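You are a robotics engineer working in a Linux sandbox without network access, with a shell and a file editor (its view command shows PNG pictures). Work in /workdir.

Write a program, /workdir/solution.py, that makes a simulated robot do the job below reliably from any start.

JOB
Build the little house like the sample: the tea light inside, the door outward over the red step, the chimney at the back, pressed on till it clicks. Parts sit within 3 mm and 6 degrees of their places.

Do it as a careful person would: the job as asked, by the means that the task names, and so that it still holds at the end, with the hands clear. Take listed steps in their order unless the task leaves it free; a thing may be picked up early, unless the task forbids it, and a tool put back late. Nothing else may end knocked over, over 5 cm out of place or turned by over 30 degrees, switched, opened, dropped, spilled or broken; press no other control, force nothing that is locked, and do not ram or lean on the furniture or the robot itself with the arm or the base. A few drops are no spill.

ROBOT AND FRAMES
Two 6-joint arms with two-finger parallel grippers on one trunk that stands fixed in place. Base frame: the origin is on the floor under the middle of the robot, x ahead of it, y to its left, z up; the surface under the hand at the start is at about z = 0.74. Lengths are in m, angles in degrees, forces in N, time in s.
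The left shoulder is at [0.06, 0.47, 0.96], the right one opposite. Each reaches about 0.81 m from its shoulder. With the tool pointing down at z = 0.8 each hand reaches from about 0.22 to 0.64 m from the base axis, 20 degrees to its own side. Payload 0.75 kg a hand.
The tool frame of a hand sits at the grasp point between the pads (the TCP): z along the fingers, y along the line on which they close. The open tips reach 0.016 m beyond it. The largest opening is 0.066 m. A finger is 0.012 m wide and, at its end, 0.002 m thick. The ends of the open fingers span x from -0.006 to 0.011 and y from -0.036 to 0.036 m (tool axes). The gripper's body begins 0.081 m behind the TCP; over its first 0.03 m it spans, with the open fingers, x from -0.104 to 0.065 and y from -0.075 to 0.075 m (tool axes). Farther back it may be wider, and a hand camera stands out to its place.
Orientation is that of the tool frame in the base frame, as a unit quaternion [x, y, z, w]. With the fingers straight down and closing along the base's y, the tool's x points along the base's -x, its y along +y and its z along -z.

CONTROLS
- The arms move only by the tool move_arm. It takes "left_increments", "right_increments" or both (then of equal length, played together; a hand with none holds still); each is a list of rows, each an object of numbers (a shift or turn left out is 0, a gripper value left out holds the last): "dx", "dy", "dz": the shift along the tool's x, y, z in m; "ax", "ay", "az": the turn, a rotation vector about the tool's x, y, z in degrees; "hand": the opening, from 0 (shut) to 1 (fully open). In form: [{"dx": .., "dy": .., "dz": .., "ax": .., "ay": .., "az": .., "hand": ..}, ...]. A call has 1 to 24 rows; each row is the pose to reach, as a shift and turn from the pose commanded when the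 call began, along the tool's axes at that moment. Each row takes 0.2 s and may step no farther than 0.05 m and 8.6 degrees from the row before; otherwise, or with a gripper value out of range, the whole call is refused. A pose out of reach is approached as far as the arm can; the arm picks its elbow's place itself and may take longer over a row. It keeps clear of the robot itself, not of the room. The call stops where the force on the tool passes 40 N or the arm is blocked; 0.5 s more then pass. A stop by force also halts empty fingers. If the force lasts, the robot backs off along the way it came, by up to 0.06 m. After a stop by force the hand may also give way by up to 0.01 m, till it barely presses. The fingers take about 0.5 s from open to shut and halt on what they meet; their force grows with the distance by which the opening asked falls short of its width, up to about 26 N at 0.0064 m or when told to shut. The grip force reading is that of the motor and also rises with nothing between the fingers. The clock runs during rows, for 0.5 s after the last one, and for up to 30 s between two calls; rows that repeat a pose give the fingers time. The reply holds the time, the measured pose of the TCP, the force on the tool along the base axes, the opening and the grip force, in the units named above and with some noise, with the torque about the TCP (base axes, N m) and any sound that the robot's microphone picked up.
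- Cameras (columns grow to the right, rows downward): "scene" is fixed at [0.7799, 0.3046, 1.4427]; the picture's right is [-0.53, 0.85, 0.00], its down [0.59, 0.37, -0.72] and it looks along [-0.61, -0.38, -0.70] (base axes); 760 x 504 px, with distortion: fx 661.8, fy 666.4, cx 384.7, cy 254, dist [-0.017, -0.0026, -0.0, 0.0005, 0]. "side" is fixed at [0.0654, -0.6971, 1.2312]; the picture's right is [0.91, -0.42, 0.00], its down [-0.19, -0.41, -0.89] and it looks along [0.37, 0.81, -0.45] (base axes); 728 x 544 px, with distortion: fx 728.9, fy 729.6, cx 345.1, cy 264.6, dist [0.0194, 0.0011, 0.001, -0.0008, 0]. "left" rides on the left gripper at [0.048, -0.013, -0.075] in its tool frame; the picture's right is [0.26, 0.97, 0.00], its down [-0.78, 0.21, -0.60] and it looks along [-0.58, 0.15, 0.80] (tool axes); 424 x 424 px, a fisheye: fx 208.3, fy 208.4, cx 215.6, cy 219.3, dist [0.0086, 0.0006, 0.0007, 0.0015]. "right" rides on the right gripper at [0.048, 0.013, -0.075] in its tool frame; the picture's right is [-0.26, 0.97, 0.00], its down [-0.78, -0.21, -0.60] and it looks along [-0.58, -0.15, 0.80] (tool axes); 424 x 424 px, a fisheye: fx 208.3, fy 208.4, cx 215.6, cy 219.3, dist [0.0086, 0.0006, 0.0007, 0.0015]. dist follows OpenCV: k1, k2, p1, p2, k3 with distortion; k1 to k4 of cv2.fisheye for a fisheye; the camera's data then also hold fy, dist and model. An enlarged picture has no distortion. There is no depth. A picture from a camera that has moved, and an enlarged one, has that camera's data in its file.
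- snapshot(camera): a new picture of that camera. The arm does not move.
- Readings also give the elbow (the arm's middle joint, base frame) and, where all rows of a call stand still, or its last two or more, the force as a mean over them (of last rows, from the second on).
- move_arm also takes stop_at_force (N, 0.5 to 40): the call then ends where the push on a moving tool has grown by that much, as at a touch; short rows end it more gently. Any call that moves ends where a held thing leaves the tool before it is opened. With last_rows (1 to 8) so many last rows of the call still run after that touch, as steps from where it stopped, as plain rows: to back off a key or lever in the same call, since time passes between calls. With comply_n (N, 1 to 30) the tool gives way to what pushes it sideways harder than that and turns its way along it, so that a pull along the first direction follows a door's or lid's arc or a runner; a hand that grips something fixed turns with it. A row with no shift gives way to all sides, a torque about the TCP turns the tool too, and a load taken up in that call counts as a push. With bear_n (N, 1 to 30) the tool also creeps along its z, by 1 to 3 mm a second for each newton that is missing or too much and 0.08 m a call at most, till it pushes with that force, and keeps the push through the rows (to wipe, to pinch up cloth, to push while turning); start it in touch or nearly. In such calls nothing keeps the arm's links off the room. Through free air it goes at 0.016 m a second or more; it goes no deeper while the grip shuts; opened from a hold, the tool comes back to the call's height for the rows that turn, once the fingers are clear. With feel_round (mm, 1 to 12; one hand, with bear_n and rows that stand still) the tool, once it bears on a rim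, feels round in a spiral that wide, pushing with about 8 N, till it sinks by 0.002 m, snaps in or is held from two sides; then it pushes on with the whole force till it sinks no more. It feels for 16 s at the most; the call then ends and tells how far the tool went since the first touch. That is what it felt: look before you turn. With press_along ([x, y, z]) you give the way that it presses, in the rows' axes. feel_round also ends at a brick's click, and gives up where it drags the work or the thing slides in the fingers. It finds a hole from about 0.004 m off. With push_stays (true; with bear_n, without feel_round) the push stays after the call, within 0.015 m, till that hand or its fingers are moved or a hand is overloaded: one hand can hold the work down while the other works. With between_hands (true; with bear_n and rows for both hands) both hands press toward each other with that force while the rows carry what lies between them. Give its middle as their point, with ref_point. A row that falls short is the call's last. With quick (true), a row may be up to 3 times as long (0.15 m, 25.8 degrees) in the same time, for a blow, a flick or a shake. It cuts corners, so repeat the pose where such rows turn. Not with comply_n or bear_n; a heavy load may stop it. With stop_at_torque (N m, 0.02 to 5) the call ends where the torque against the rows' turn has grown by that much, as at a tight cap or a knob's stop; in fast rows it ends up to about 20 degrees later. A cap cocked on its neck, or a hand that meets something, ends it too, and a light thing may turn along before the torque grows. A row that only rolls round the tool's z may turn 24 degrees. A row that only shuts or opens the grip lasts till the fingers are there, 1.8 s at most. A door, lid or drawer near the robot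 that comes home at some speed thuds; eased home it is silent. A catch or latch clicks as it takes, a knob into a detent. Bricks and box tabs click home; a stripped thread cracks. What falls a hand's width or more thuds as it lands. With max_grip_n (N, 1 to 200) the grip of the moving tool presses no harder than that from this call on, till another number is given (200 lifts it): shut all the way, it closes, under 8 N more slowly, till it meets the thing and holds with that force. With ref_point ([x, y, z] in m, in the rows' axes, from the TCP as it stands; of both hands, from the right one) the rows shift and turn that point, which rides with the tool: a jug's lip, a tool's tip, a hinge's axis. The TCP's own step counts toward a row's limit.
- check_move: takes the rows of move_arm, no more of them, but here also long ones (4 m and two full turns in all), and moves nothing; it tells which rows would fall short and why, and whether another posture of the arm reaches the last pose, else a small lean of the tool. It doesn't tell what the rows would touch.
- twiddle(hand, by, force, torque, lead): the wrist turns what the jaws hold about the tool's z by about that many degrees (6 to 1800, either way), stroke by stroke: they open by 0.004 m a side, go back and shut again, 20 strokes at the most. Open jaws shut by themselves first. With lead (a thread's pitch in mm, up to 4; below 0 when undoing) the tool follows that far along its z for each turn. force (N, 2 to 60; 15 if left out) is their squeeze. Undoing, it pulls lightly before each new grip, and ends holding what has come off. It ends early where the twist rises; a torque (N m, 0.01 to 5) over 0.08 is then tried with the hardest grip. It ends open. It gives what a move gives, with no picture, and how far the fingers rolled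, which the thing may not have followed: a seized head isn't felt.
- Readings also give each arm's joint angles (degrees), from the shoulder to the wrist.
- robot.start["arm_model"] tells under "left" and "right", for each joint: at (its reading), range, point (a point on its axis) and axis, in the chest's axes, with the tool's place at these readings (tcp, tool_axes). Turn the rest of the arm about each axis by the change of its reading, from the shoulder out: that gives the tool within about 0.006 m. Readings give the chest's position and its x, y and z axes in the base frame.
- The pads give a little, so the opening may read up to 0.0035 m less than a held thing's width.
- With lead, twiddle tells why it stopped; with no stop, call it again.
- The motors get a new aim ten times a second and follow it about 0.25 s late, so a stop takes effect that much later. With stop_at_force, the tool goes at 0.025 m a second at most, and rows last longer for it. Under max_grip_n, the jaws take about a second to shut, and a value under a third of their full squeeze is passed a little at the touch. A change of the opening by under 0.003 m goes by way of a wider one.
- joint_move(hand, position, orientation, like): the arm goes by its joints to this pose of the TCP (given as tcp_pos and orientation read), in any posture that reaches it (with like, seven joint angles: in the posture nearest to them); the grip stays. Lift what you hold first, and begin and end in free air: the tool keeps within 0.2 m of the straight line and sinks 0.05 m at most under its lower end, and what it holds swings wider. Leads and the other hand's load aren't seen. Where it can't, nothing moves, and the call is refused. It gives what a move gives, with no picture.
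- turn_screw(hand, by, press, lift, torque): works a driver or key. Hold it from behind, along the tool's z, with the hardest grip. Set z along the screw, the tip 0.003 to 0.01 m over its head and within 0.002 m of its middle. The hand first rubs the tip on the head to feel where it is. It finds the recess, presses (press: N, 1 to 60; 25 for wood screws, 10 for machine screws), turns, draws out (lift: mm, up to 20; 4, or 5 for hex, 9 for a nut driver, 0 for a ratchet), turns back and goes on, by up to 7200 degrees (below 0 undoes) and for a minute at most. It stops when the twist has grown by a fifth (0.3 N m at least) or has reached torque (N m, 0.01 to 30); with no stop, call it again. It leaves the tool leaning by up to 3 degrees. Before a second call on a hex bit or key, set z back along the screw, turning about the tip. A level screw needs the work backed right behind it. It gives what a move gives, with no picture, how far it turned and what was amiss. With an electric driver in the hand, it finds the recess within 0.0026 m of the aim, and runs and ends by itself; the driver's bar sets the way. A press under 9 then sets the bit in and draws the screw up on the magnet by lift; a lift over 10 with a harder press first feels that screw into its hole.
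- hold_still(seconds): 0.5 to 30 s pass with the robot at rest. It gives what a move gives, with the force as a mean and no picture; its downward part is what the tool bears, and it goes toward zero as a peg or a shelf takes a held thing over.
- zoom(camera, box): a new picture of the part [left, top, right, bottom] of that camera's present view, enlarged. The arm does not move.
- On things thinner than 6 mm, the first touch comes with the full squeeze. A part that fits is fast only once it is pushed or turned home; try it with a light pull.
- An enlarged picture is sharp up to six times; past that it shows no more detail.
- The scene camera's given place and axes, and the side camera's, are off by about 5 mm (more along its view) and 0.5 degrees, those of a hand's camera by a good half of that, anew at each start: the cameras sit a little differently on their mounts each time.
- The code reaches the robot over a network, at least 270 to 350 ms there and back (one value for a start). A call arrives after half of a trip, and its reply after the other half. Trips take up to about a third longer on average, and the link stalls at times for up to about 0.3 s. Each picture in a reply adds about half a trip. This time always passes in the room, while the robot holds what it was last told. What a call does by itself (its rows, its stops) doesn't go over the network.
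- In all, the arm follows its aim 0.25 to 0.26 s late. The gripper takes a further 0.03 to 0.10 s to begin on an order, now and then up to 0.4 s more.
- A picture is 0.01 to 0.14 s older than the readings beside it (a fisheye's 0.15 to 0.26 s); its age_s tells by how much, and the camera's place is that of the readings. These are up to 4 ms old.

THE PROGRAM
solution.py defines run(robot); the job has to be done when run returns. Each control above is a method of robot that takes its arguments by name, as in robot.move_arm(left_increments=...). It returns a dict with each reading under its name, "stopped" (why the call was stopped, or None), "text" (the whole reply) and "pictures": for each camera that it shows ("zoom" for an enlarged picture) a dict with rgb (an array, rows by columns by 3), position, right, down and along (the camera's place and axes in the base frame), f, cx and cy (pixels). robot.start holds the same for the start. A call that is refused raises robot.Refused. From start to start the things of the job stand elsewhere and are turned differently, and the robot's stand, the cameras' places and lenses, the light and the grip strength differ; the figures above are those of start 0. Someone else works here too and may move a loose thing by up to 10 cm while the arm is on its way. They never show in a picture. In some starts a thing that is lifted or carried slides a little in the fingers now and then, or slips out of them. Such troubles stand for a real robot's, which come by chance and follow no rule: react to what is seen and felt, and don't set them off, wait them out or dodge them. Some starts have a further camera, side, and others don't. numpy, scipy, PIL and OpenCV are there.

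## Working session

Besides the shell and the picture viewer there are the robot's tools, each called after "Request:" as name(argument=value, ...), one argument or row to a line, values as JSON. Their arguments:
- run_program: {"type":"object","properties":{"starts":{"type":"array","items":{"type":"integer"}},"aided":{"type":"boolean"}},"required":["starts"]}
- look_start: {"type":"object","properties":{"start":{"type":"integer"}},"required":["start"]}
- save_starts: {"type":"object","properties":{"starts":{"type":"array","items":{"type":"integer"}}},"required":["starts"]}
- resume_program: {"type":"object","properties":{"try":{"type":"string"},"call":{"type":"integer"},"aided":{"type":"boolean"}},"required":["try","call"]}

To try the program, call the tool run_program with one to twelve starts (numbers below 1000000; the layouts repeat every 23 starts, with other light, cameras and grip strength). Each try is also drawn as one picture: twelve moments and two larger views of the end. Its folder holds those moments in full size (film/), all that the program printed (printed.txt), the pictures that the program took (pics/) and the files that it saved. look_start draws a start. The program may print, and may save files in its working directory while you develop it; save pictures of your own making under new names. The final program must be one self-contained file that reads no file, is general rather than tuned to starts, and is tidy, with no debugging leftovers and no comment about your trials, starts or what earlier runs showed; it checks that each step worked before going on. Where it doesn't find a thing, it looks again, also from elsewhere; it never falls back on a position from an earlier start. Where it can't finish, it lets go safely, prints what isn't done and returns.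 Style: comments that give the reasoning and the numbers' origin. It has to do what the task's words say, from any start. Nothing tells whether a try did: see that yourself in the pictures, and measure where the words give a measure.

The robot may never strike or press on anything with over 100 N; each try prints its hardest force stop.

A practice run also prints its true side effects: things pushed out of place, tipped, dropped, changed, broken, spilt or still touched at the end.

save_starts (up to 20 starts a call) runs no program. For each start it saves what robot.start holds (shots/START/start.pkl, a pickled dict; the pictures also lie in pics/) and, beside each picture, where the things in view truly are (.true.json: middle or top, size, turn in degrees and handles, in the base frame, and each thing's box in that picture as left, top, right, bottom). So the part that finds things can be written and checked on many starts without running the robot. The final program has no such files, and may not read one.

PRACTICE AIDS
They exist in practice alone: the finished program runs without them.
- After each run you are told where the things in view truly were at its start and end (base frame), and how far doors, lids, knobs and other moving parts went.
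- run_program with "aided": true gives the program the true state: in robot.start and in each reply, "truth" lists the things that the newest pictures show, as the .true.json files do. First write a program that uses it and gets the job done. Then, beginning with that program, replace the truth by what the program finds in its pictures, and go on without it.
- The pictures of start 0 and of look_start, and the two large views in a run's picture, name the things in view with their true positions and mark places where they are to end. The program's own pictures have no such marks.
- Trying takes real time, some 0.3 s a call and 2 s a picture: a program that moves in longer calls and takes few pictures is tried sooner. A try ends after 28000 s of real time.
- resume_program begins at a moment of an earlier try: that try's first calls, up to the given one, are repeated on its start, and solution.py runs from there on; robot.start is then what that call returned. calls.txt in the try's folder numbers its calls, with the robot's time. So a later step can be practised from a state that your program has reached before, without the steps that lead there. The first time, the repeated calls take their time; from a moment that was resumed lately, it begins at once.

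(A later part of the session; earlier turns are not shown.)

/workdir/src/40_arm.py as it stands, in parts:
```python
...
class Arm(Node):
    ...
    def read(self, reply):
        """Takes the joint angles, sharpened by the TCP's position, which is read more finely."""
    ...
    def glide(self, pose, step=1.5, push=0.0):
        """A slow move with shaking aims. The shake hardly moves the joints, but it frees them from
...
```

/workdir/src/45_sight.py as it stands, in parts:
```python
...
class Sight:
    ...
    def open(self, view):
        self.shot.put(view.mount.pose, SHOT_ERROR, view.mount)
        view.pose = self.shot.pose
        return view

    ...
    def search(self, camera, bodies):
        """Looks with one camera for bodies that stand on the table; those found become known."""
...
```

View /workdir/dev/m.png

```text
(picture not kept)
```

```bash
cd /workdir && cat src/30_vision*
```

```text
# ----------------------------------------------------------------------------------------------
# Vision: the shapes' edges are fitted to the edges in a picture.
# ----------------------------------------------------------------------------------------------

# Each material's mean and spread in (log brightness, log red/green, log green/blue), relative to
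# the white table in the same picture, which takes out the exposure and the colour cast.
COLOURS = np.array([[(-0.10, 0.00, 0.00), (0.28, 0.05, 0.06)],     # TABLE
                    [(-0.02, 0.02, 0.07), (0.28, 0.05, 0.07)],     # WHITE
                    [(-1.50, 0.00, 0.00), (0.38, 0.12, 0.14)],     # DARK
                    [(-0.95, 1.05, -0.05), (0.50, 0.30, 0.20)],    # RED
                    [(-0.75, 0.25, 0.40), (0.55, 0.10, 0.14)],     # WOOD
                    [(-1.10, 0.31, 0.24), (0.45, 0.11, 0.10)],     # BURNT
                    [(-0.40, 0.30, 0.70), (0.40, 0.12, 0.22)],     # AMBER
                    [(-1.50, 0.10, 0.15), (0.50, 0.18, 0.28)]], np.float32)  # HOLE


class View:
    """A picture with its lens and the pose of its camera."""

    def __init__(self, picture, camera=None):
        self.rgb = np.asarray(picture["rgb"], np.float32)
        self.size = np.array(self.rgb.shape[1::-1])
        self.focal = np.array([picture["f"], picture.get("fy", picture["f"])])
        self.centre = np.array([picture["cx"], picture["cy"]])
        self.lens, self.dist = picture.get("model"), picture.get("dist")
        self.stated_pose = shift(*np.asarray(picture["position"]) * 1000)
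        axes = np.transpose([picture[k] for k in ("right", "down", "along")])
        self.stated_pose[:3, :3] = Rotation.from_matrix(axes).as_matrix()
        self.camera, self.pose = camera, camera.pose if camera else self.stated_pose
        coarse = cv2.blur(self.rgb, (3, 3))[::4, ::4].reshape(-1, 3)
        pale = coarse.min(1)
        self.white = np.maximum(np.median(coarse[pale >= 0.8 * np.percentile(pale, 97)], axis=0), 20)
        self.maps, self.mount, self.others = {}, None, None

    def pixels(self, points):
        """Where points in the camera's frame lie in the picture."""
        x, z = points[..., :2], points[..., 2:]
        if self.lens == "fisheye":
            off = np.maximum(norm(x, axis=-1, keepdims=True), 1e-9)
            angle = np.arctan2(off, z)
            x = x / off * angle * np.polyval([*self.dist[3::-1], 1], angle ** 2)
        else:
            x = x / np.maximum(z, 1e-3)
            if self.dist is not None:
                k1, k2, p1, p2, k3 = self.dist
                r2 = np.minimum((x ** 2).sum(-1, keepdims=True), 1.5)
                skew = np.array([p2, p1])
                x = x * (np.polyval([k3, k2, k1, 1], r2) + 2 * (x @ skew)[..., None]) + r2 * skew
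        return x * self.focal + self.centre

    def project(self, points):
        return self.pixels(apply(inv(self.pose), points))

    def rays(self, pixels):
        """Directions in the room of these pixels (the lens is undone by iteration)."""
        x = (pixels - self.centre) / self.focal
        for _ in range(5):
            off = np.maximum(norm(x, axis=-1, keepdims=True), 1e-9)
            if self.lens == "fisheye":
                ray = np.concatenate([x / off * np.sin(off), np.cos(off)], -1)
            else:
                ray = np.concatenate([x, np.ones_like(off)], -1)
            x = x + (pixels - self.pixels(ray)) / self.focal
        return unit(ray) @ self.pose[:3, :3].T

    def shows(self, pixels, margin=4):
        inside = ((pixels > margin) & (pixels < self.size - 1 - margin)).all(-1)
        if self.lens == "fisheye":      # black beyond the image circle
            inside &= norm(pixels - self.centre, axis=-1) < 0.52 * self.size[0] - margin
        return inside

    def likeness(self, rgb, material):
        """0 to 1: how well these colours suit the material(s)."""
        logs = np.log(np.maximum(rgb, 0) / self.white + 0.06) - np.log(1.06)
        features = np.stack([logs.mean(-1), logs[..., 0] - logs[..., 1], logs[..., 1] - logs[..., 2]], -1)
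        misfit = (((features - COLOURS[material, 0]) / COLOURS[material, 1]) ** 2).sum(-1)
        return 1 / (1 + (misfit / 7) ** 3)

    def material_maps(self, blur):
        """Each material's likeness over the picture at half size, blurred by so many pixels."""
        if not self.maps:
            small = cv2.resize(self.rgb, None, fx=0.5, fy=0.5, interpolation=cv2.INTER_AREA)
            self.maps[0] = self.likeness(small, np.arange(UNKNOWN)[:, None, None]).astype(np.float32)
        if blur not in self.maps:
            self.maps[blur] = np.array([cv2.GaussianBlur(m, None, blur) for m in self.maps[0]])
        return self.maps[blur]


def sample(image, pixels):
    maps = np.clip(pixels, -1e4, 1e4).astype(np.float32)
    return cv2.remap(image, maps[..., 0], maps[..., 1], cv2.INTER_LINEAR, borderMode=cv2.BORDER_REPLICATE)


def cast(origin, rays, bodies):
    """For each ray the distance, the material, the body's index and the normal of the first hit."""
    depth, normal = np.full(len(rays), np.inf), np.zeros((len(rays), 3))
    material, owner = np.full(len(rays), TABLE), np.full(len(rays), -1)
    for index, body in enumerate(bodies):
        pose = body.pose
        start, along = apply(inv(pose), origin), rays @ pose[:3, :3]
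        for solid in body.shape.solids:
            to_centre = solid.centre - start
            near = np.flatnonzero(to_centre @ to_centre - (along @ to_centre) ** 2 < solid.radius ** 2)
            if not len(near):
                continue
            rate = along[near] @ solid.planes[:, :3].T + 1e-12
            reach = -(solid.planes[:, :3] @ start + solid.planes[:, 3]) / rate
            entries = np.where(rate < 0, reach, -np.inf)
            face, enter = entries.argmax(1), entries.max(1)
            hit = (enter > 0) & (enter < np.where(rate > 0, reach, np.inf).min(1)) & (enter < depth[near])
            near, face = near[hit], face[hit]
            depth[near], material[near], owner[near] = enter[hit], solid.materials[face], index
            normal[near] = solid.planes[face, :3] @ pose[:3, :3].T
    return depth, material, owner, normal


def relief(spots, bodies):
    """How high the bodies, or else the table, reach at these spots (x, y)."""
    far = 1e6   # from so high up, all rays are as good as upright
    eye = np.r_[spots.mean(0), TABLE_Z + far]
    return eye[2] - np.minimum(cast(eye, unit(np.insert(spots, 2, TABLE_Z, axis=1) - eye), bodies)[0], far)


class Outline:
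    """The points on the bodies' edges that should show in a view, with the material on each side."""

    def __init__(self, view, bodies, others=()):
        eye, everything = view.pose[:3, 3], [*bodies, *others]
        owner = np.concatenate([np.full(len(b.shape.points), i) for i, b in enumerate(bodies)])
        local = np.vstack([b.shape.points for b in bodies])
        points = np.vstack([apply(b.pose, b.shape.points) for b in bodies])
        tangents = np.vstack([b.shape.tangents @ b.pose[:3, :3].T for b in bodies])
        distance = norm(points - eye, axis=1)
        across = np.cross(unit(points - eye), tangents)
        keep = np.flatnonzero(view.shows(view.project(points)) & (norm(across, axis=1) > 0.03))
        owner, local, points, tangents = owner[keep], local[keep], points[keep], tangents[keep]
        distance, across = distance[keep], unit(across[keep])

        # Rays just beside an edge tell whether it is hidden and what lies on either side. Those
        # 2 pixels away must find the same, or the two sides would blur into a third material.
        hits = [cast(eye, unit(points + side * 0.01 * across - eye), everything) for side in (-1, 1)]
        (depth_a, a, owner_a, normal_a), (depth_b, b, owner_b, normal_b) = hits
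        good = (np.abs(np.minimum(depth_a, depth_b) - distance) < 0.6) & (np.maximum(a, b) < UNKNOWN)
        apart = (owner_a != owner_b) | ((normal_a * normal_b).sum(1) < 0.3)
        good &= (a != b) | ((a == WHITE) & apart)
        good &= (np.maximum(a, b) > WHITE) | (points[:, 2] > TABLE_Z + 3)    # else lost in its own shadow
        step = (2 * distance / view.focal[0])[:, None] * across
        for side, material in ((-1, a), (1, b)):
            rays = unit(points[good] + side * step[good] - eye)
            good[good] = cast(eye, rays, everything)[1] == material[good]

        # Edges that point at the camera crowd into few pixels: keep one point for each.
        pixels = view.project(points)
        keep = np.flatnonzero(good)
        keep = keep[np.unique((pixels[keep] / 2).round(), axis=0, return_index=True)[1]]
        self.owner, self.local, self.pixels = owner[keep], local[keep], pixels[keep]
        self.materials = np.c_[a[keep], b[keep]]
        self.along = unit(view.project(points[keep] + 0.05 * tangents[keep]) - self.pixels)
        self.normal = self.along[:, ::-1] * (1, -1)
        outward = view.project(points[keep] + 0.05 * across[keep]) - self.pixels
        self.normal *= np.sign((self.normal * outward).sum(1, keepdims=True))

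    def edges(self, view, reach):
        """The steps in colour across each point: (offsets in pixels, how well each one suits)."""
        offsets = np.arange(-reach - 3, reach + 3.1, 0.5)
        line = self.pixels[:, None] + offsets[:, None] * self.normal[:, None]
        colours = sum(sample(view.rgb, line + k * self.along[:, None]) for k in (-1, 0, 1)) / 3
        colours = cv2.GaussianBlur(colours, (7, 1), 1.2)
        slope = norm((colours[:, 7:-3] - colours[:, 3:-7]) / view.white, axis=-1)
        before, here, after = slope[:, :-2], slope[:, 1:-1], slope[:, 2:]
        a, b = self.materials[:, :1], self.materials[:, 1:]
        suits = view.likeness(colours[:, 1:-11], a) * view.likeness(colours[:, 11:-1], b)
        contrast = 0.05 + 0.35 * np.abs(np.exp(COLOURS[a, 0, 0]) - np.exp(COLOURS[b, 0, 0]))
        suits = suits * here ** 2 / (here ** 2 + contrast ** 2) * ((here > before) & (here >= after))
        exact = offsets[6:-6] + 0.25 * (before - after) / np.minimum(before + after - 2 * here, -1e-6)
        best = np.argsort(-suits, axis=1)[:, :4]
        return np.take_along_axis(exact, best, 1), np.take_along_axis(suits, best, 1)


class Play:
    """The ways in which some bodies may be off relative to a view's camera, each of unit spread."""

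    def __init__(self, view, bodies):
        self.view, self.bodies, self.world = view, bodies, bodies[0].world
        self.others = view.others or [body for body in self.world.bodies() if body not in bodies]
        relative = np.vstack([body.rates(body.pose) - view.camera.rates(body.pose) for body in bodies])
        sizes, ways = np.linalg.eigh(relative @ self.world.doubt @ relative.T)
        ways, sizes = ways[:, sizes > 1e-6], np.sqrt(sizes[sizes > 1e-6])
        self.motions = (ways * sizes).reshape(len(bodies), 6, -1)
        self.errors = self.world.doubt @ relative.T @ (ways / sizes)
        self.used = np.zeros(len(sizes))

    def pixel_rates(self, outline):
        """The outline's pixels now, and how they move with each way: (N, 2) and (N, 2, ways)."""
        points, rates = np.zeros_like(outline.local), np.zeros((len(outline.local), 3, len(self.used)))
        for i, (body, motion) in enumerate(zip(self.bodies, self.motions)):
            mine, pose = outline.owner == i, body.pose
            turned = np.cross(np.radians(motion[3:].T), outline.local[mine, None]).transpose(0, 2, 1)
            points[mine], rates[mine] = apply(pose, outline.local[mine]), pose[:3, :3] @ (motion[:3] + turned)
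        pixels = self.view.project(points)
        lens = np.stack([(self.view.project(points + 0.05 * e) - pixels) / 0.05 for e in np.eye(3)], -1)
        return pixels, lens @ rates

    def use(self, step):
        self.used = self.used + step
        errors = self.errors @ step
        for node in self.world.nodes:
            if errors[node.block].any():
                node.nudge(errors[node.block])
        self.view.pose = self.view.camera.pose

    def narrow(self, information):
        self.world.doubt -= self.errors @ (np.eye(len(self.used)) - inv(information)) @ self.errors.T


def rough_fit(play):
    """Brings the bodies within a few pixels by trying many poses, narrowing round the best ones."""
    random = np.random.default_rng(0)
    for narrowing in range(2):
        outline = Outline(play.view, play.bodies, play.others)
        chosen = random.permutation(np.flatnonzero(outline.materials.max(1, initial=0) > WHITE))[:160]
        if len(chosen) < 8:
            return
        pixels, rates = (x[chosen] for x in play.pixel_rates(outline))
        (a, b), normal = outline.materials[chosen].T, outline.normal[chosen]
        rates = rates.reshape(-1, len(play.used))
        _, sizes, ways = np.linalg.svd(rates, full_matrices=False)
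        ways = ways[sizes > 2.5 * np.sqrt(len(chosen))]     # the rest is within the fine fit's reach
        if not len(ways):
            return
        rates, used = rates @ ways.T, ways @ play.used
        mean, root = np.zeros(len(ways)), np.eye(len(ways)) * 1.2 * 0.4 ** narrowing
        for count in (3000, 1000, 600, 600, 600, 600):
            blur = int(np.clip(np.sqrt(((rates @ root) ** 2).sum() / len(chosen)) / 7, 1, 4)) * 0.6
            soft = play.view.material_maps(blur)
            tries = mean + random.normal(size=(count, len(mean))) @ root.T
            tries[0] = mean
            places = (pixels + (tries @ rates.T).reshape(count, -1, 2)) / 2
            sides = []
            for side, this, that in ((-1, a, b), (1, b, a)):
                at = places + side * (blur + 0.5) * normal + 0.25
                x, y = (np.clip(at[..., k], 0, soft.shape[2 - k] - 1).astype(int) for k in (0, 1))
                sides.append(np.maximum(soft[this, y, x] - 0.5 * soft[that, y, x], 0))
            score = np.sqrt(sides[0] * sides[1]).mean(1) - 0.002 * ((tries + used) ** 2).sum(1)
            best = tries[np.argsort(-score)[:25]]
            weights = np.geomspace(1, 0.1, len(best))
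            mean = np.average(best, axis=0, weights=weights)
            root = np.linalg.cholesky(np.cov(best.T, aweights=weights) + 0.03 * root @ root.T)
        play.use(mean @ ways)


class Fit:
    """Corrects the world until the bodies' edges lie on the picture's.

    `found` tells for each point of the outline, from 0 to 1, whether the picture bears it out.
    """

    def __init__(self, view, bodies, reaches=(10, 5, 3)):
        self.play = play = Play(view, bodies)
        rough_fit(play)
        for reach in reaches:
            self.outline = outline = Outline(view, bodies, play.others)
            self.found = np.zeros(len(outline.owner))
            if len(outline.owner) < 6:
                return
            offsets, suits = outline.edges(view, reach)
            rows = np.arange(len(offsets))
            for width in np.geomspace(reach / 2, max(reach / 6, 0.6), 5):
                pixels, rates = play.pixel_rates(outline)
                rates = np.einsum("ni,nik->nk", outline.normal, rates)
                gaps = offsets - ((pixels - outline.pixels) * outline.normal).sum(1, keepdims=True)
                weights = suits / (1 + (gaps / width) ** 2 / 2) ** 2
                pick = weights.argmax(1)
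                gap, suit = gaps[rows, pick], suits[rows, pick]
                # Neighbouring points err alike, so each counts as if it were twice as far off.
                weight = weights[rows, pick] / (2 * width) ** 2
                information = rates.T @ (rates * weight[:, None]) + np.eye(len(play.used))
                play.use(np.linalg.solve(information, rates.T @ (weight * gap) - play.used))
        play.narrow(information)
        self.found = np.minimum(suit / 0.3, 1) * (np.abs(gap) < 1.5)

    def points(self, body=None, material=None):
        """`found` for the points of one body, or for those beside one material."""
        mine = np.ones(len(self.found), bool)
        if body is not None:
            mine &= self.outline.owner == self.play.bodies.index(body)
        if material is not None:
            mine &= (self.outline.materials == material).any(1)
        return self.found[mine]


def share(found, fewest=25):
    """The share of the expected edge points that were found; very few of them count for less."""
    return found.sum() / max(len(found), fewest)


def guesses(view, shape, rests, centre, reach, known):
    """Slides a shape over the table round a centre, in each of its ways to rest there.

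    Returns (score, pose) for the best place of each: how well the picture has the right material
    at points spread over the shape and just round it. What known bodies cover doesn't count.
    """
    random = np.random.default_rng(0)
    free = np.ones(view.material_maps(1.2).shape[1:], np.float32)
    for body in known:
        for solid in body.shape.solids:
            corners = apply(inv(view.pose) @ body.pose, solid.corners)
            if corners[:, 2].min() > 10:
                cv2.fillConvexPoly(free, cv2.convexHull((view.pixels(corners) / 2).astype(np.int32)), 0.0)
    maps = np.pad(view.material_maps(1.2) * free, ((0, 0), (1, 1), (1, 1)))
    steps = np.arange(-reach, reach + 1, np.clip(shape.radius / 9, 3, 9))
    shifts, eye, results = grid(steps, steps, [0]), view.pose[:3, 3], []
    for rest in rests:
        pose = on_table(*centre) @ rest
        aims = random.choice(shape.points, (2, 800))
        aims = shape.middle + (aims[0] + (aims[1] - aims[0]) * random.random((800, 1)) - shape.middle) * 1.4
        rays = unit(apply(pose, aims) - eye)
        depth, material, _, _ = cast(eye, rays, [Placed(shape, pose)])
        points = eye + rays * np.where(material == TABLE, norm(apply(pose, aims) - eye, axis=1), depth)[:, None]
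        scores, weights = [], []
        for kind in np.unique(material[material < UNKNOWN]):
            pixels = view.project(points[material == kind][:16] + shifts[:, None]) / 2 + 1.25
            x, y = (np.clip(pixels[..., k], 0, maps.shape[2 - k] - 1).astype(int) for k in (0, 1))
            scores.append(np.log(maps[kind, y, x].mean(1) + 0.05))
            weights.append(np.sqrt(min((material == kind).sum(), 60)))
        score = np.exp(np.average(scores, axis=0, weights=weights))
        results.append((score.max(), shift(*shifts[score.argmax()]) @ pose))
    return results
```

```bash
cd /workdir && awk '/^def viewpoints/,/^def [a-u]/' src/50_plan.py | head -60; grep -n "^def \|^class \|    def " src/50_plan.py src/48_grasps.py | cut -c1-150; sed -n 60,171p src/20_shapes.py
```

```text
def viewpoints(arms, points, count, facing):
    """(arm, pose) for hand cameras to see points that face one way, from directions that differ."""
    centre, obstacles, options, chosen = points.mean(0), obstacles_of(arms[0].world), [], []
    for azimuth, tilt in grid(ROUND, (10, 25, 40, 55)):
        lean = lean_to(azimuth, tilt)
        eye = centre + 260 * lean[:3, 2]
        shown = (cast(eye, unit(points - eye), obstacles)[0] > norm(points - eye, axis=1) - 1).mean()
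        shown *= min(lean[:3, 2] @ facing / 0.4, 1)
        for arm in arms:
            # The camera's best view is just past the fingertips, 20 degrees off the tool's axis.
            pose = (shift(*eye) @ lean @ turn("z", bearing(centre - arm.joints.shoulder)) @ turn("y", 20)
                    @ DOWN @ shift(*-arm.eye.local[:3, 3]))
            if arm.margin(pose) > 0 and is_clear(arm_at(arm, pose, OPENING), obstacles, 35):
                options.append([shown - abs(tilt - 25) / 100, lean[:3, 2], arm, pose])
    for _ in range(min(count, len(options))):
        _, direction, *view = max(options, key=lambda option: option[0])
        chosen.append(view)
        for option in options:
            option[0] -= np.exp(-(norm(option[1] - direction) / 0.6) ** 2)
    return chosen


def parking_pose(arm, eyes):
src/50_plan.py:16:class Place(namedtuple("Place", "home seat depth")):
src/50_plan.py:20:    def pose(self):
src/50_plan.py:24:def places(home, depth, angles, *seats):
src/50_plan.py:28:class Thing(Body):
src/50_plan.py:31:    def __init__(self, world, name, shape, grasps=None, rescues=None, seats=(), slots=(), steady=0):
src/50_plan.py:42:    def posture(self):
src/50_plan.py:45:    def is_at(self, place, distance, angle):
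src/50_plan.py:50:    def vacant(self, candidates):
src/50_plan.py:56:    def homes(self):
src/50_plan.py:60:    def has_room(self):
src/50_plan.py:66:    def shapes_at(self, pose):
src/50_plan.py:71:def things_of(world):
src/50_plan.py:75:def obstacles_of(world, *but):
src/50_plan.py:80:def clearance(movers, obstacles, enough):
src/50_plan.py:92:def is_clear(movers, obstacles, gap):
src/50_plan.py:98:class Holds:
src/50_plan.py:101:    def __init__(self, arms, part, grasps, pose):
src/50_plan.py:114:    def crowding(self, index):
src/50_plan.py:127:    def some(self, arm, count):
src/50_plan.py:140:def plan_put(arm, targets):
src/50_plan.py:148:class Routes:
src/50_plan.py:151:    def __init__(self, arms, part, upright=()):
src/50_plan.py:154:    def holds(self, grasps, pose):
src/50_plan.py:160:    def direct(self, start, targets, grasps=None):
src/50_plan.py:178:    def by_handover(self, start, targets):
src/50_plan.py:206:    def handy(self):
src/50_plan.py:212:    def onward(self, start):
src/50_plan.py:224:    def roundabout(self, lying):
src/50_plan.py:230:    def dragging(self, covered):
src/50_plan.py:236:        def along(move, pose, count):
src/50_plan.py:239:        def cost(move):
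src/50_plan.py:245:        def drag_by(move):
src/50_plan.py:258:def arm_at(arm, pose, opening):
src/50_plan.py:264:def plan_way(arm, goal, obstacles, opening):
src/50_plan.py:268:    def shapes(joints):
src/50_plan.py:271:    def comes_no_nearer(leg, end):
src/50_plan.py:294:def plan_carry(arm, goal, obstacles, covered):
src/50_plan.py:343:def viewpoints(arms, points, count, facing):
src/50_plan.py:365:def parking_pose(arm, eyes):
src/50_plan.py:371:    def hidden(pose):
src/50_plan.py:377:def free_spots(arms, part, covered, obstacles, wish):
src/50_plan.py:395:def resting(part, pose):
src/50_plan.py:400:def rests(part, spots, *tilts):
src/50_plan.py:411:def footprint_gap(sites, body):
src/50_plan.py:422:def site_of(body):
src/50_plan.py:426:def in_the_way(start, sites, body):
src/50_plan.py:433:def reach_cost(arms, part, base_poses, regrasped):
src/50_plan.py:439:    def spans(arm, poses):
src/50_plan.py:453:def plan_site(arms, base, parts, relayed, covered):
src/50_plan.py:462:    def add(extra):
src/50_plan.py:466:    def share_covered(sites, scale):
src/50_plan.py:491:def all_in_reach(arms, base, pose, parts, relayed, gone=()):
src/50_plan.py:513:def plan_slide(arms, base, site, obstacles):
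src/48_grasps.py:11:def hand_at(pose, opening):
src/48_grasps.py:15:class Grasps(list):
src/48_grasps.py:18:    def __init__(self, *lists):
src/48_grasps.py:23:    def heights(self, pose):
src/48_grasps.py:29:    def possible(self, pose):
src/48_grasps.py:35:def from_above(tips, headings, width, opening, best_lean, force=LIGHT_GRIP):
src/48_grasps.py:43:def from_all_round(frame, spots, width):
        self.middle = (self.corners.min(0) + self.corners.max(0)) / 2
        self.radius = norm(self.corners - self.middle, axis=1).max()
        marks = []
        for solid in solids:
            for (a, b), faces in zip(solid.edges, solid.edge_faces):
                count = max(1, int(norm(b - a) / spacing))
                normals = solid.planes[faces, :3] * (solid.materials[faces, None] < UNKNOWN)
                marks += [(a + (b - a) * (i + 0.5) / count, unit(b - a), normals) for i in range(count)]
        self.points, self.tangents, self.normals = map(np.array, zip(*marks))
        self.feelers = np.vstack([self.points[::3], self.corners[::len(self.corners) // 100 + 1]])

    def distances(self, points):
        """How far each point is from the shape at least; below zero inside it."""
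        columns = np.ones((4, points.size // 3))
        columns[:3] = points.reshape(-1, 3).T
        return reduce(np.minimum, [(s.planes @ columns).max(0) for s in self.solids]).reshape(points.shape[:-1])

    def looks_the_same(self, pose):
        """Whether this motion leaves the shape about as it was."""
        centres = np.array([s.centre for s in self.solids])
        return norm(apply(pose, centres)[:, None] - centres, axis=-1).min(1).max() < self.radius / 12

    def surface(self, count, random):
        """Points spread evenly over the outside: (points, normals, materials)."""
        corners = np.concatenate([s.corners[s.triangles] for s in self.solids])
        areas = norm(np.cross(corners[:, 1] - corners[:, 0], corners[:, 2] - corners[:, 0]), axis=1)
        chosen = random.choice(len(areas), 4 * count, p=areas / areas.sum())
        points = np.einsum("nk,nki->ni", random.dirichlet((1, 1, 1), len(chosen)), corners[chosen])
        normals = np.concatenate([s.planes[s.faces, :3] for s in self.solids])[chosen]
        materials = np.concatenate([s.materials[s.faces] for s in self.solids])[chosen]
        keep = np.flatnonzero((self.distances(points + 0.01 * normals) > 0) & (materials < UNKNOWN))[:count]
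        return points[keep], normals[keep], materials[keep]

    def rims(self, count, random):
        """Points spread along the sharp outer edges: (points, tangents, the two faces' normals)."""
        a, b = self.normals.transpose(1, 0, 2)
        outer = np.minimum(*self.distances(self.points + [0.3 * a - 0.1 * b, 0.3 * b - 0.1 * a])) > 0.05
        keep = random.permutation(np.flatnonzero(outer & ((a * b).sum(1) < 0.5)))[:count]
        return self.points[keep], self.tangents[keep], self.normals[keep]


def joined(*pieces, mark=None):
    """One shape from several (shape, pose) pairs."""
    return Shape([solid.moved(pose) for shape, pose in pieces for solid in shape.solids], 3.0, mark)


PLATE_TOP = 26.0    # top of the base's white plate over the table
TAB = 8.0           # depth of the tabs, the slots and the tea light's recess
HOLDER_TOP = 16.0
SLOT_PITCH = 38.0   # from one of the holder's slots to the next
RIDGE_TOP = 64.0    # over the roof's eaves
PEG = 11.0          # the height of the chimney's peg


def wall_shape(outline, tab_width, windows, door=()):
    """Plywood, 6 mm thick, with pale faces and burnt edges. The origin is over the bevelled tab."""
    tab = [(*p, z) for z, bevel in ((0, 0), (1.2 - TAB, 0), (-TAB, 2))
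           for p in oblong(0, 0, tab_width - bevel, 6 - bevel)]
    return Shape([prism(outline, 1, -3, 3, BURNT, WOOD), Solid(tab, WOOD), *door,
                  *[prism(window, 1, -3.02, 3.02, UNKNOWN) for window in windows]], mark=RED if door else None)


GABLE_OUTLINE = [(-38, 0), (38, 0), (38, 60), (0, 98), (-38, 60)]
SIDE_WALL = wall_shape(oblong(0, 29.5, 57, 59), 32, [oblong(x, 30.5, 17, 23) for x in (-13.5, 13.5)])
WINDOW_GABLE = wall_shape(GABLE_OUTLINE, 44, [circle(0, 70, 7, 8), oblong(0, 33, 22, 24)])
DOOR_GABLE = wall_shape(GABLE_OUTLINE, 44, [circle(0, 70, 7, 8), oblong(-22, 36, 13, 20), oblong(22, 36, 13, 20)],
                        [prism(circle(0, 33, 11, 16) + [(-11, 1), (11, 1)], 1, -3.6, -2.9, RED)])
DOOR_POINTS = grid((-6, -2, 2, 6), [-3.6], range(8, 40, 4))
BASE = Shape([prism(oblong(0, 0, 129.6, 103.6), 2, 0.4, PLATE_TOP - TAB - 0.4, DARK),
              prism(oblong(0, 0, 122, 96), 2, PLATE_TOP - TAB, PLATE_TOP, WOOD, WHITE),
              prism(oblong(0, -43, 30, 8), 2, PLATE_TOP, PLATE_TOP + 3, RED),
              *[prism(cut, 2, PLATE_TOP, PLATE_TOP + 0.02, HOLE)
                for cut in (circle(0, 0, 19.2, 48), oblong(0, 32, 44.7, 6.6), oblong(0, -32, 44.7, 6.6),
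                            oblong(35, 0, 6.6, 32.7), oblong(-35, 0, 6.6, 32.7))]], mark=RED)
HOLDER = Shape([prism(oblong(0, 0, 150, 90), 2, 0, HOLDER_TOP, WOOD),
                *[prism(oblong(x, 0, 6.6, width), 2, HOLDER_TOP, HOLDER_TOP + 0.02, HOLE)
                  for x, width in ((57, 32.7), (19, 44.7), (-19, 32.7), (-57, 44.7))]])
ROOF = Shape([*[prism([(0, 45.8), (0, 54.8), (s * 50, 4.6), (s * 45.8, 0)], 1, -45.7, 45.7, RED) for s in (-1, 1)],
              prism(oblong(0, RIDGE_TOP - 7.8, 13, 15.6), 1, -45.72, 45.72, WHITE),
              lathe([(RIDGE_TOP, 2.9), (RIDGE_TOP + 9.3, 2.9), (RIDGE_TOP + 11.3, 1.7)], WOOD, 28, 16)], mark=WOOD)
CHIMNEY = Shape([lathe([(0, 8), (19, 8)], DARK), lathe([(19, 9.5), (24, 9.5)], DARK)], 1.0)
TEA_LIGHT = Shape([lathe([(0, 17.8), (2, 18.4), (16.2, 18.3)], WHITE, sides=48),
                   lathe([(16.2, 2.65), (22.6, 4.65), (30.3, 2.55), (35.7, 0.3)], AMBER, sides=16)], 1.0, AMBER)

# Where the parts stand in the holder, and where they belong: on the base, the chimney on the roof.
SIDE_SLOTS = [shift(x, 0, HOLDER_TOP) @ turn("z", 90) for x in (57, -19)]
GABLE_SLOTS = [shift(x, 0, HOLDER_TOP) @ turn("z", 90) for x in (19, -57)]
LIGHT_SEAT = shift(z=PLATE_TOP - TAB)
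SIDE_SEATS = [shift(x, 0, PLATE_TOP) @ turn("z", 90) for x in (35, -35)]
DOOR_SEAT, WINDOW_SEAT = shift(0, -32, PLATE_TOP), shift(0, 32, PLATE_TOP)
ROOF_SEAT = shift(z=78)
CHIMNEY_SEAT = shift(0, 28, RIDGE_TOP)

HOUSE = joined((BASE, np.eye(4)), *[(SIDE_WALL, seat) for seat in SIDE_SEATS], (DOOR_GABLE, DOOR_SEAT),
               (WINDOW_GABLE, WINDOW_SEAT), (ROOF, ROOF_SEAT), (CHIMNEY, ROOF_SEAT @ CHIMNEY_SEAT), mark=WOOD)

# The robot's own parts, in the tool's frame. Only the fingers' ends are exact; the rest are
# envelopes that hide things in pictures and must keep clear of them.
TIP = np.array([3.5, 0.0, 15.8])
FINGERS = [Shape([Solid([(x, s * y, TIP[2]) for x in (-1.4, 8.5) for y in (-0.1, 1.5)]
                        + [(x, s * y, TIP[2] - 50) for x in (-18.7, 18.8) for y in (4.5, 22.3)], DARK),
                  Solid([(x, s * y, TIP[2] - 48) for x in (-19, 20) for y in (4, 22.5)]
                        + [(x, s * y, TIP[2] - back) for x in (-26, 31) for y in (4.5, 27.5) for back in (60, 90)],
                        UNKNOWN)]) for s in (-1, 1)]
PALM = Shape([prism(oblong(0, 0, 44, 152), 2, -112, -70, UNKNOWN),      # the fingers' rail
              prism(oblong(45, 0, 42, 56), 2, -96, -62, UNKNOWN),       # the camera
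              prism(oblong(-67, 0, 98, 50), 2, -150, -84, UNKNOWN),     # the mount on the other side
              prism(oblong(0, 0, 70, 70), 2, -235, -112, UNKNOWN)], 6.0)
LIMB = Shape([prism(oblong(0, 0, 60, 70), 2, -30, 330, UNKNOWN)], 20.0)
TRUNK = Shape([prism(oblong(-45, 0, 450, 1300), 2, 765, 833, UNKNOWN)], 20.0)     # in the room's frame
```

```bash
cd /workdir && cat > dev/chim.py <<'E'
import pickle,sys,glob,re,numpy as np
for d in sorted(glob.glob('/workdir/runs/0[23]*')):
    if not any(d.split('/')[-1].startswith(a) for a in sys.argv[1:]): continue
    l=pickle.load(open(d+'/log.pkl','rb'));T=open(d+'/trace.txt').read().split('\n')
    i0=[i for i,t in enumerate(T) if 'PUT' in t and 'P(roof' in t]
    if not i0: continue
    S={};H=[]
    for n,k,o in l:
        for t in o.get('truth',[]): S[t['name']]=t
        H.append(dict(S))
    def rel(c,x):
        S=H[c];B=S['house base'];t=S[x];dd=(np.array(t['centre'])-B['centre'])*1000;z=(dd[0]+1j*dd[1])*np.exp(-1j*np.radians(B['yaw']));return z.real,z.imag,t['centre'][2]*1000-740
    out=[];prev=None
    for t in T[i0[-1]:]:
        if 'RELEASE' in t: break
        m=re.search(r'^\s*(\d+).*glide.*push (\S+)',t)
        if m:
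            c=int(m[1]);ch=rel(c,'chimney');s='p%s(%.0f,%.0f,%.0f)r%.0f'%(m[2],ch[0],ch[1]-28,ch[2]-154,rel(c,'house roof')[1])
            if m[2]=='0': prev=s
            else:
                out+=[prev]*bool(prev)+[s];prev=None
    print(d.split('start')[-1],*out)
E
python3 dev/chim.py 025 028 | sed 's/-0/0/g'; sed -n 25,70p src/50_plan.py; sed -n 138,147p src/50_plan.py; sed -n 55,79p src/48_grasps.py
```

```text
66 p0(1,0,16)r0 p2(-1,-2,5)r-2 p2.5(-1,-2,0)r-2
75 p0(0,1,17)r0 p2(0,1,7)r0 p2.5(0,2,0)r2
77 p0(1,1,17)r1 p2(0,3,5)r3 p2.5(0,3,0)r3
78 p0(0,2,22)r1 p2(1,2,12)r3 p2(1,6,7)r5 p2.5(0,5,0)r5
79 p0(0,0,19)r1 p2(0,-1,6)r0 p2.5(0,-1,0)r0
80 p0(1,0,18)r0 p2(0,2,2)r2 p2.5(0,3,0)r2
83 p0(0,1,18)r0 p2(1,2,5)r1 p2.5(0,0,0)r0
84 p0(0,0,17)r0 p2(1,0,6)r0 p2.5(0,1,0)r1
86 p0(0,0,15)r0 p2(-1,-4,1)r-4
87 p0(0,-1,18)r-1 p2(0,-2,9)r-2 p2.5(0,-3,0)r-4
92 p0(-2,1,15)r0 p2(-1,0,6)r1 p2.5(-1,-2,0)r-2
93 p0(1,0,16)r0 p2(-1,1,4)r1 p2.5(0,2,0)r2
105 p0(0,-1,18)r0 p2(0,0,8)r0 p2.5(0,1,0)r1
111 p0(1,1,19)r0 p2(2,-1,3)r-1 p2.5(1,-3,0)r-3
112 p0(0,-1,16)r-1 p2(-2,-4,6)r-3 p2.5(-1,-3,0)r-3
113 p0(0,1,17)r0 p2(1,-1,5)r-1 p2.5(1,-2,0)r-3
114 p0(1,0,17)r0 p2(0,-2,5)r-2 p2.5(1,-2,0)r-1
115 p0(0,-1,21)r0 p2(0,-2,11)r1 p2(-2,4,3)r5 p2.5(-1,4,0)r4
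116 p0(0,1,16)r0 p2(2,-2,7)r-1 p2.5(1,0,0)r0
117 p0(0,0,18)r0 p2(1,-1,6)r-1 p2.5(0,-2,0)r-2
118 p0(-1,2,21)r1 p2(-1,3,4)r3 p2.5(-1,3,0)r3
119 p0(1,-1,18)r0 p2(0,-2,6)r-2 p2.5(0,-2,0)r-2
120 p0(-1,3,20)r1 p2(-1,2,1)r2 p2.5(0,3,0)r3
121 p0(0,1,17)r1 p2(-1,2,7)r1 p2.5(0,2,0)r2
    return [Place(home, seat @ turn("z", angle), depth) for seat in seats for angle in angles]


class Thing(Body):
    """A body on the table. A part of the house has equally good seats, and a wall slots to wait in."""

    def __init__(self, world, name, shape, grasps=None, rescues=None, seats=(), slots=(), steady=0):
        super().__init__(world, name, shape)
        self.steady = steady    # let go on the table at this tilt (half of what topples it), it rights itself
        self.grasps, self.rescues, self.seats, self.slots = grasps, rescues, seats, slots
        self.is_round = len(seats) == len(ROUND)
        self.turns = [turn("z", angle) for angle in ((0,) if self.is_round else range(0, 360, 20))]
        self.local, self.done = on_table(*MIDDLE), False
        # How often it was moved, how often seated, and how many troubles it has met since it was picked up.
        self.attempts = self.seatings = self.setbacks = 0

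    @property
    def posture(self):
        return shift(*-self.pose[:3, 3]) @ self.pose

    def is_at(self, place, distance, angle):
        relative = inv(place.pose) @ self.pose
        return (norm(apply(relative, self.shape.middle) - self.shape.middle) < distance
                and (tilt_of(relative) if self.is_round else norm(to_six(relative)[3:])) < angle)

    def vacant(self, candidates):
        """Those of these places in which no other part stands."""
        others = [body for body in self.world.bodies() if body is not self and body.parent]
        return [place for place in candidates if place.home.known and not any(
            body.parent is place.home and norm((body.local - place.seat)[:3, 3]) < TAB for body in others)]

    def homes(self):
        """That on which the thing stands in a seat or a slot: a list of one, or empty."""
        return [place.home for place in self.vacant([*self.seats, *self.slots]) if self.is_at(place, 4, 8)][:1]

    def has_room(self):
        """Whether the thing can be where it is thought to be: no more than a tab of it is inside others."""
        points, others = apply(self.pose, self.shape.feelers), obstacles_of(self.world, *self.stack())
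        inside = [shape.distances(apply(inv(pose), points)) < -0.5 for shape, pose in others]
        return np.any(inside, axis=0).mean() < 0.25 or bool(self.homes())

    def shapes_at(self, pose):
        """The part, with what stands on it, at another pose."""
        return [Placed(body.shape, pose @ inv(self.pose) @ body.pose) for body in self.stack()]




def plan_put(arm, targets):
    """The best of these places for the part that an arm holds, as it holds it; or None."""
    grasps = Grasps([arm.grasp._replace(pose=inv(arm.held.local), width=arm.grasp.opening)])
    options = [(cost, place) for place in targets
               for cost, _ in Holds([arm], arm.held, grasps, place.pose).some(arm, 1)]
    return min(options, key=lambda option: option[0])[1] if options else None


GABLE_GRASPS = Grasps(from_above([(0, 0, 74, 0)], (0, 180), 6, 20, 15))
ROOF_GRASPS = Grasps(from_above([(x, 0, RIDGE_TOP - 11.5, abs(x) / 20) for x in (0, -10, 10)], (90, 270), 13, 26, 5))
LIGHT_GRASPS = Grasps(from_above([(0, 0, 8.8, 0), (0, 0, 10, 0.4), (0, 0, 11.5, 0.9)], ROUND, 37, 52, 0))
CHIMNEY_GRASPS = Grasps(from_above([(0, 0, 11, 0)], ROUND, 17, 32, -10, FULL_GRIP))
# The base is pinched through two opposite slots, with a fingertip in the middle of each.
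BASE_GRASPS = Grasps(from_above([(0, 0, PLATE_TOP - 4.5, 0)], (0, 180), 57.4, 61, 0, FULL_GRIP),
                     from_above([(0, 0, PLATE_TOP - 4.5, 0)], (90, 270), 63.4, OPENING, -5, FULL_GRIP))

# A fallen wall is taken by its faces or its edges. Of a gable only the tab is narrow enough.
FACES, EDGES = np.eye(4), turn("z", 90)
SIDE_RESCUES = Grasps(from_all_round(FACES, [(x, z, 0.2) for x in (-18, 0, 18) for z in (10, 30, 49)], 6),
                      from_all_round(EDGES, [(0, z, abs(z - 33) / 40) for z in (8, 20, 33, 43, 52)], 57),
                      from_all_round(shift(z=29.5) @ turn("x", 90), [(x, 0, 0.8) for x in (-24, 24)], 59),
                      from_all_round(EDGES, [(0, -7.7, 1)], 32))
GABLE_RESCUES = Grasps(from_all_round(FACES, [(x, z, 0.2) for x in (-27, 27) for z in (11, 35, 56)]
                                      + [(0, 5, 0.2), (0, 82, 0.2)], 6),
                       from_all_round(EDGES, [(0, -7.7, 1)], 44))
ROOF_RESCUES = Grasps(from_all_round(EDGES, [(x, RIDGE_TOP - 5, abs(x) / 80) for x in (-38, -19, 0, 19, 38)], 13),
                      *[from_all_round(turn("z", heading) @ shift(z=50.3) @ turn("x", 45),
                                       [(x, z, 0.6) for x in (-36, 0, 36) for z in (-35, -57)], 6.3)
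                        for heading in (90, 270)])
LIGHT_RESCUES = Grasps(*[from_all_round(turn("z", heading), [(0, 10, 0)], 37) for heading in ROUND[:6]])
CHIMNEY_RESCUES = Grasps(*[from_all_round(turn("z", heading), [(0, 12, 0)], 17) for heading in ROUND[:6]])
```

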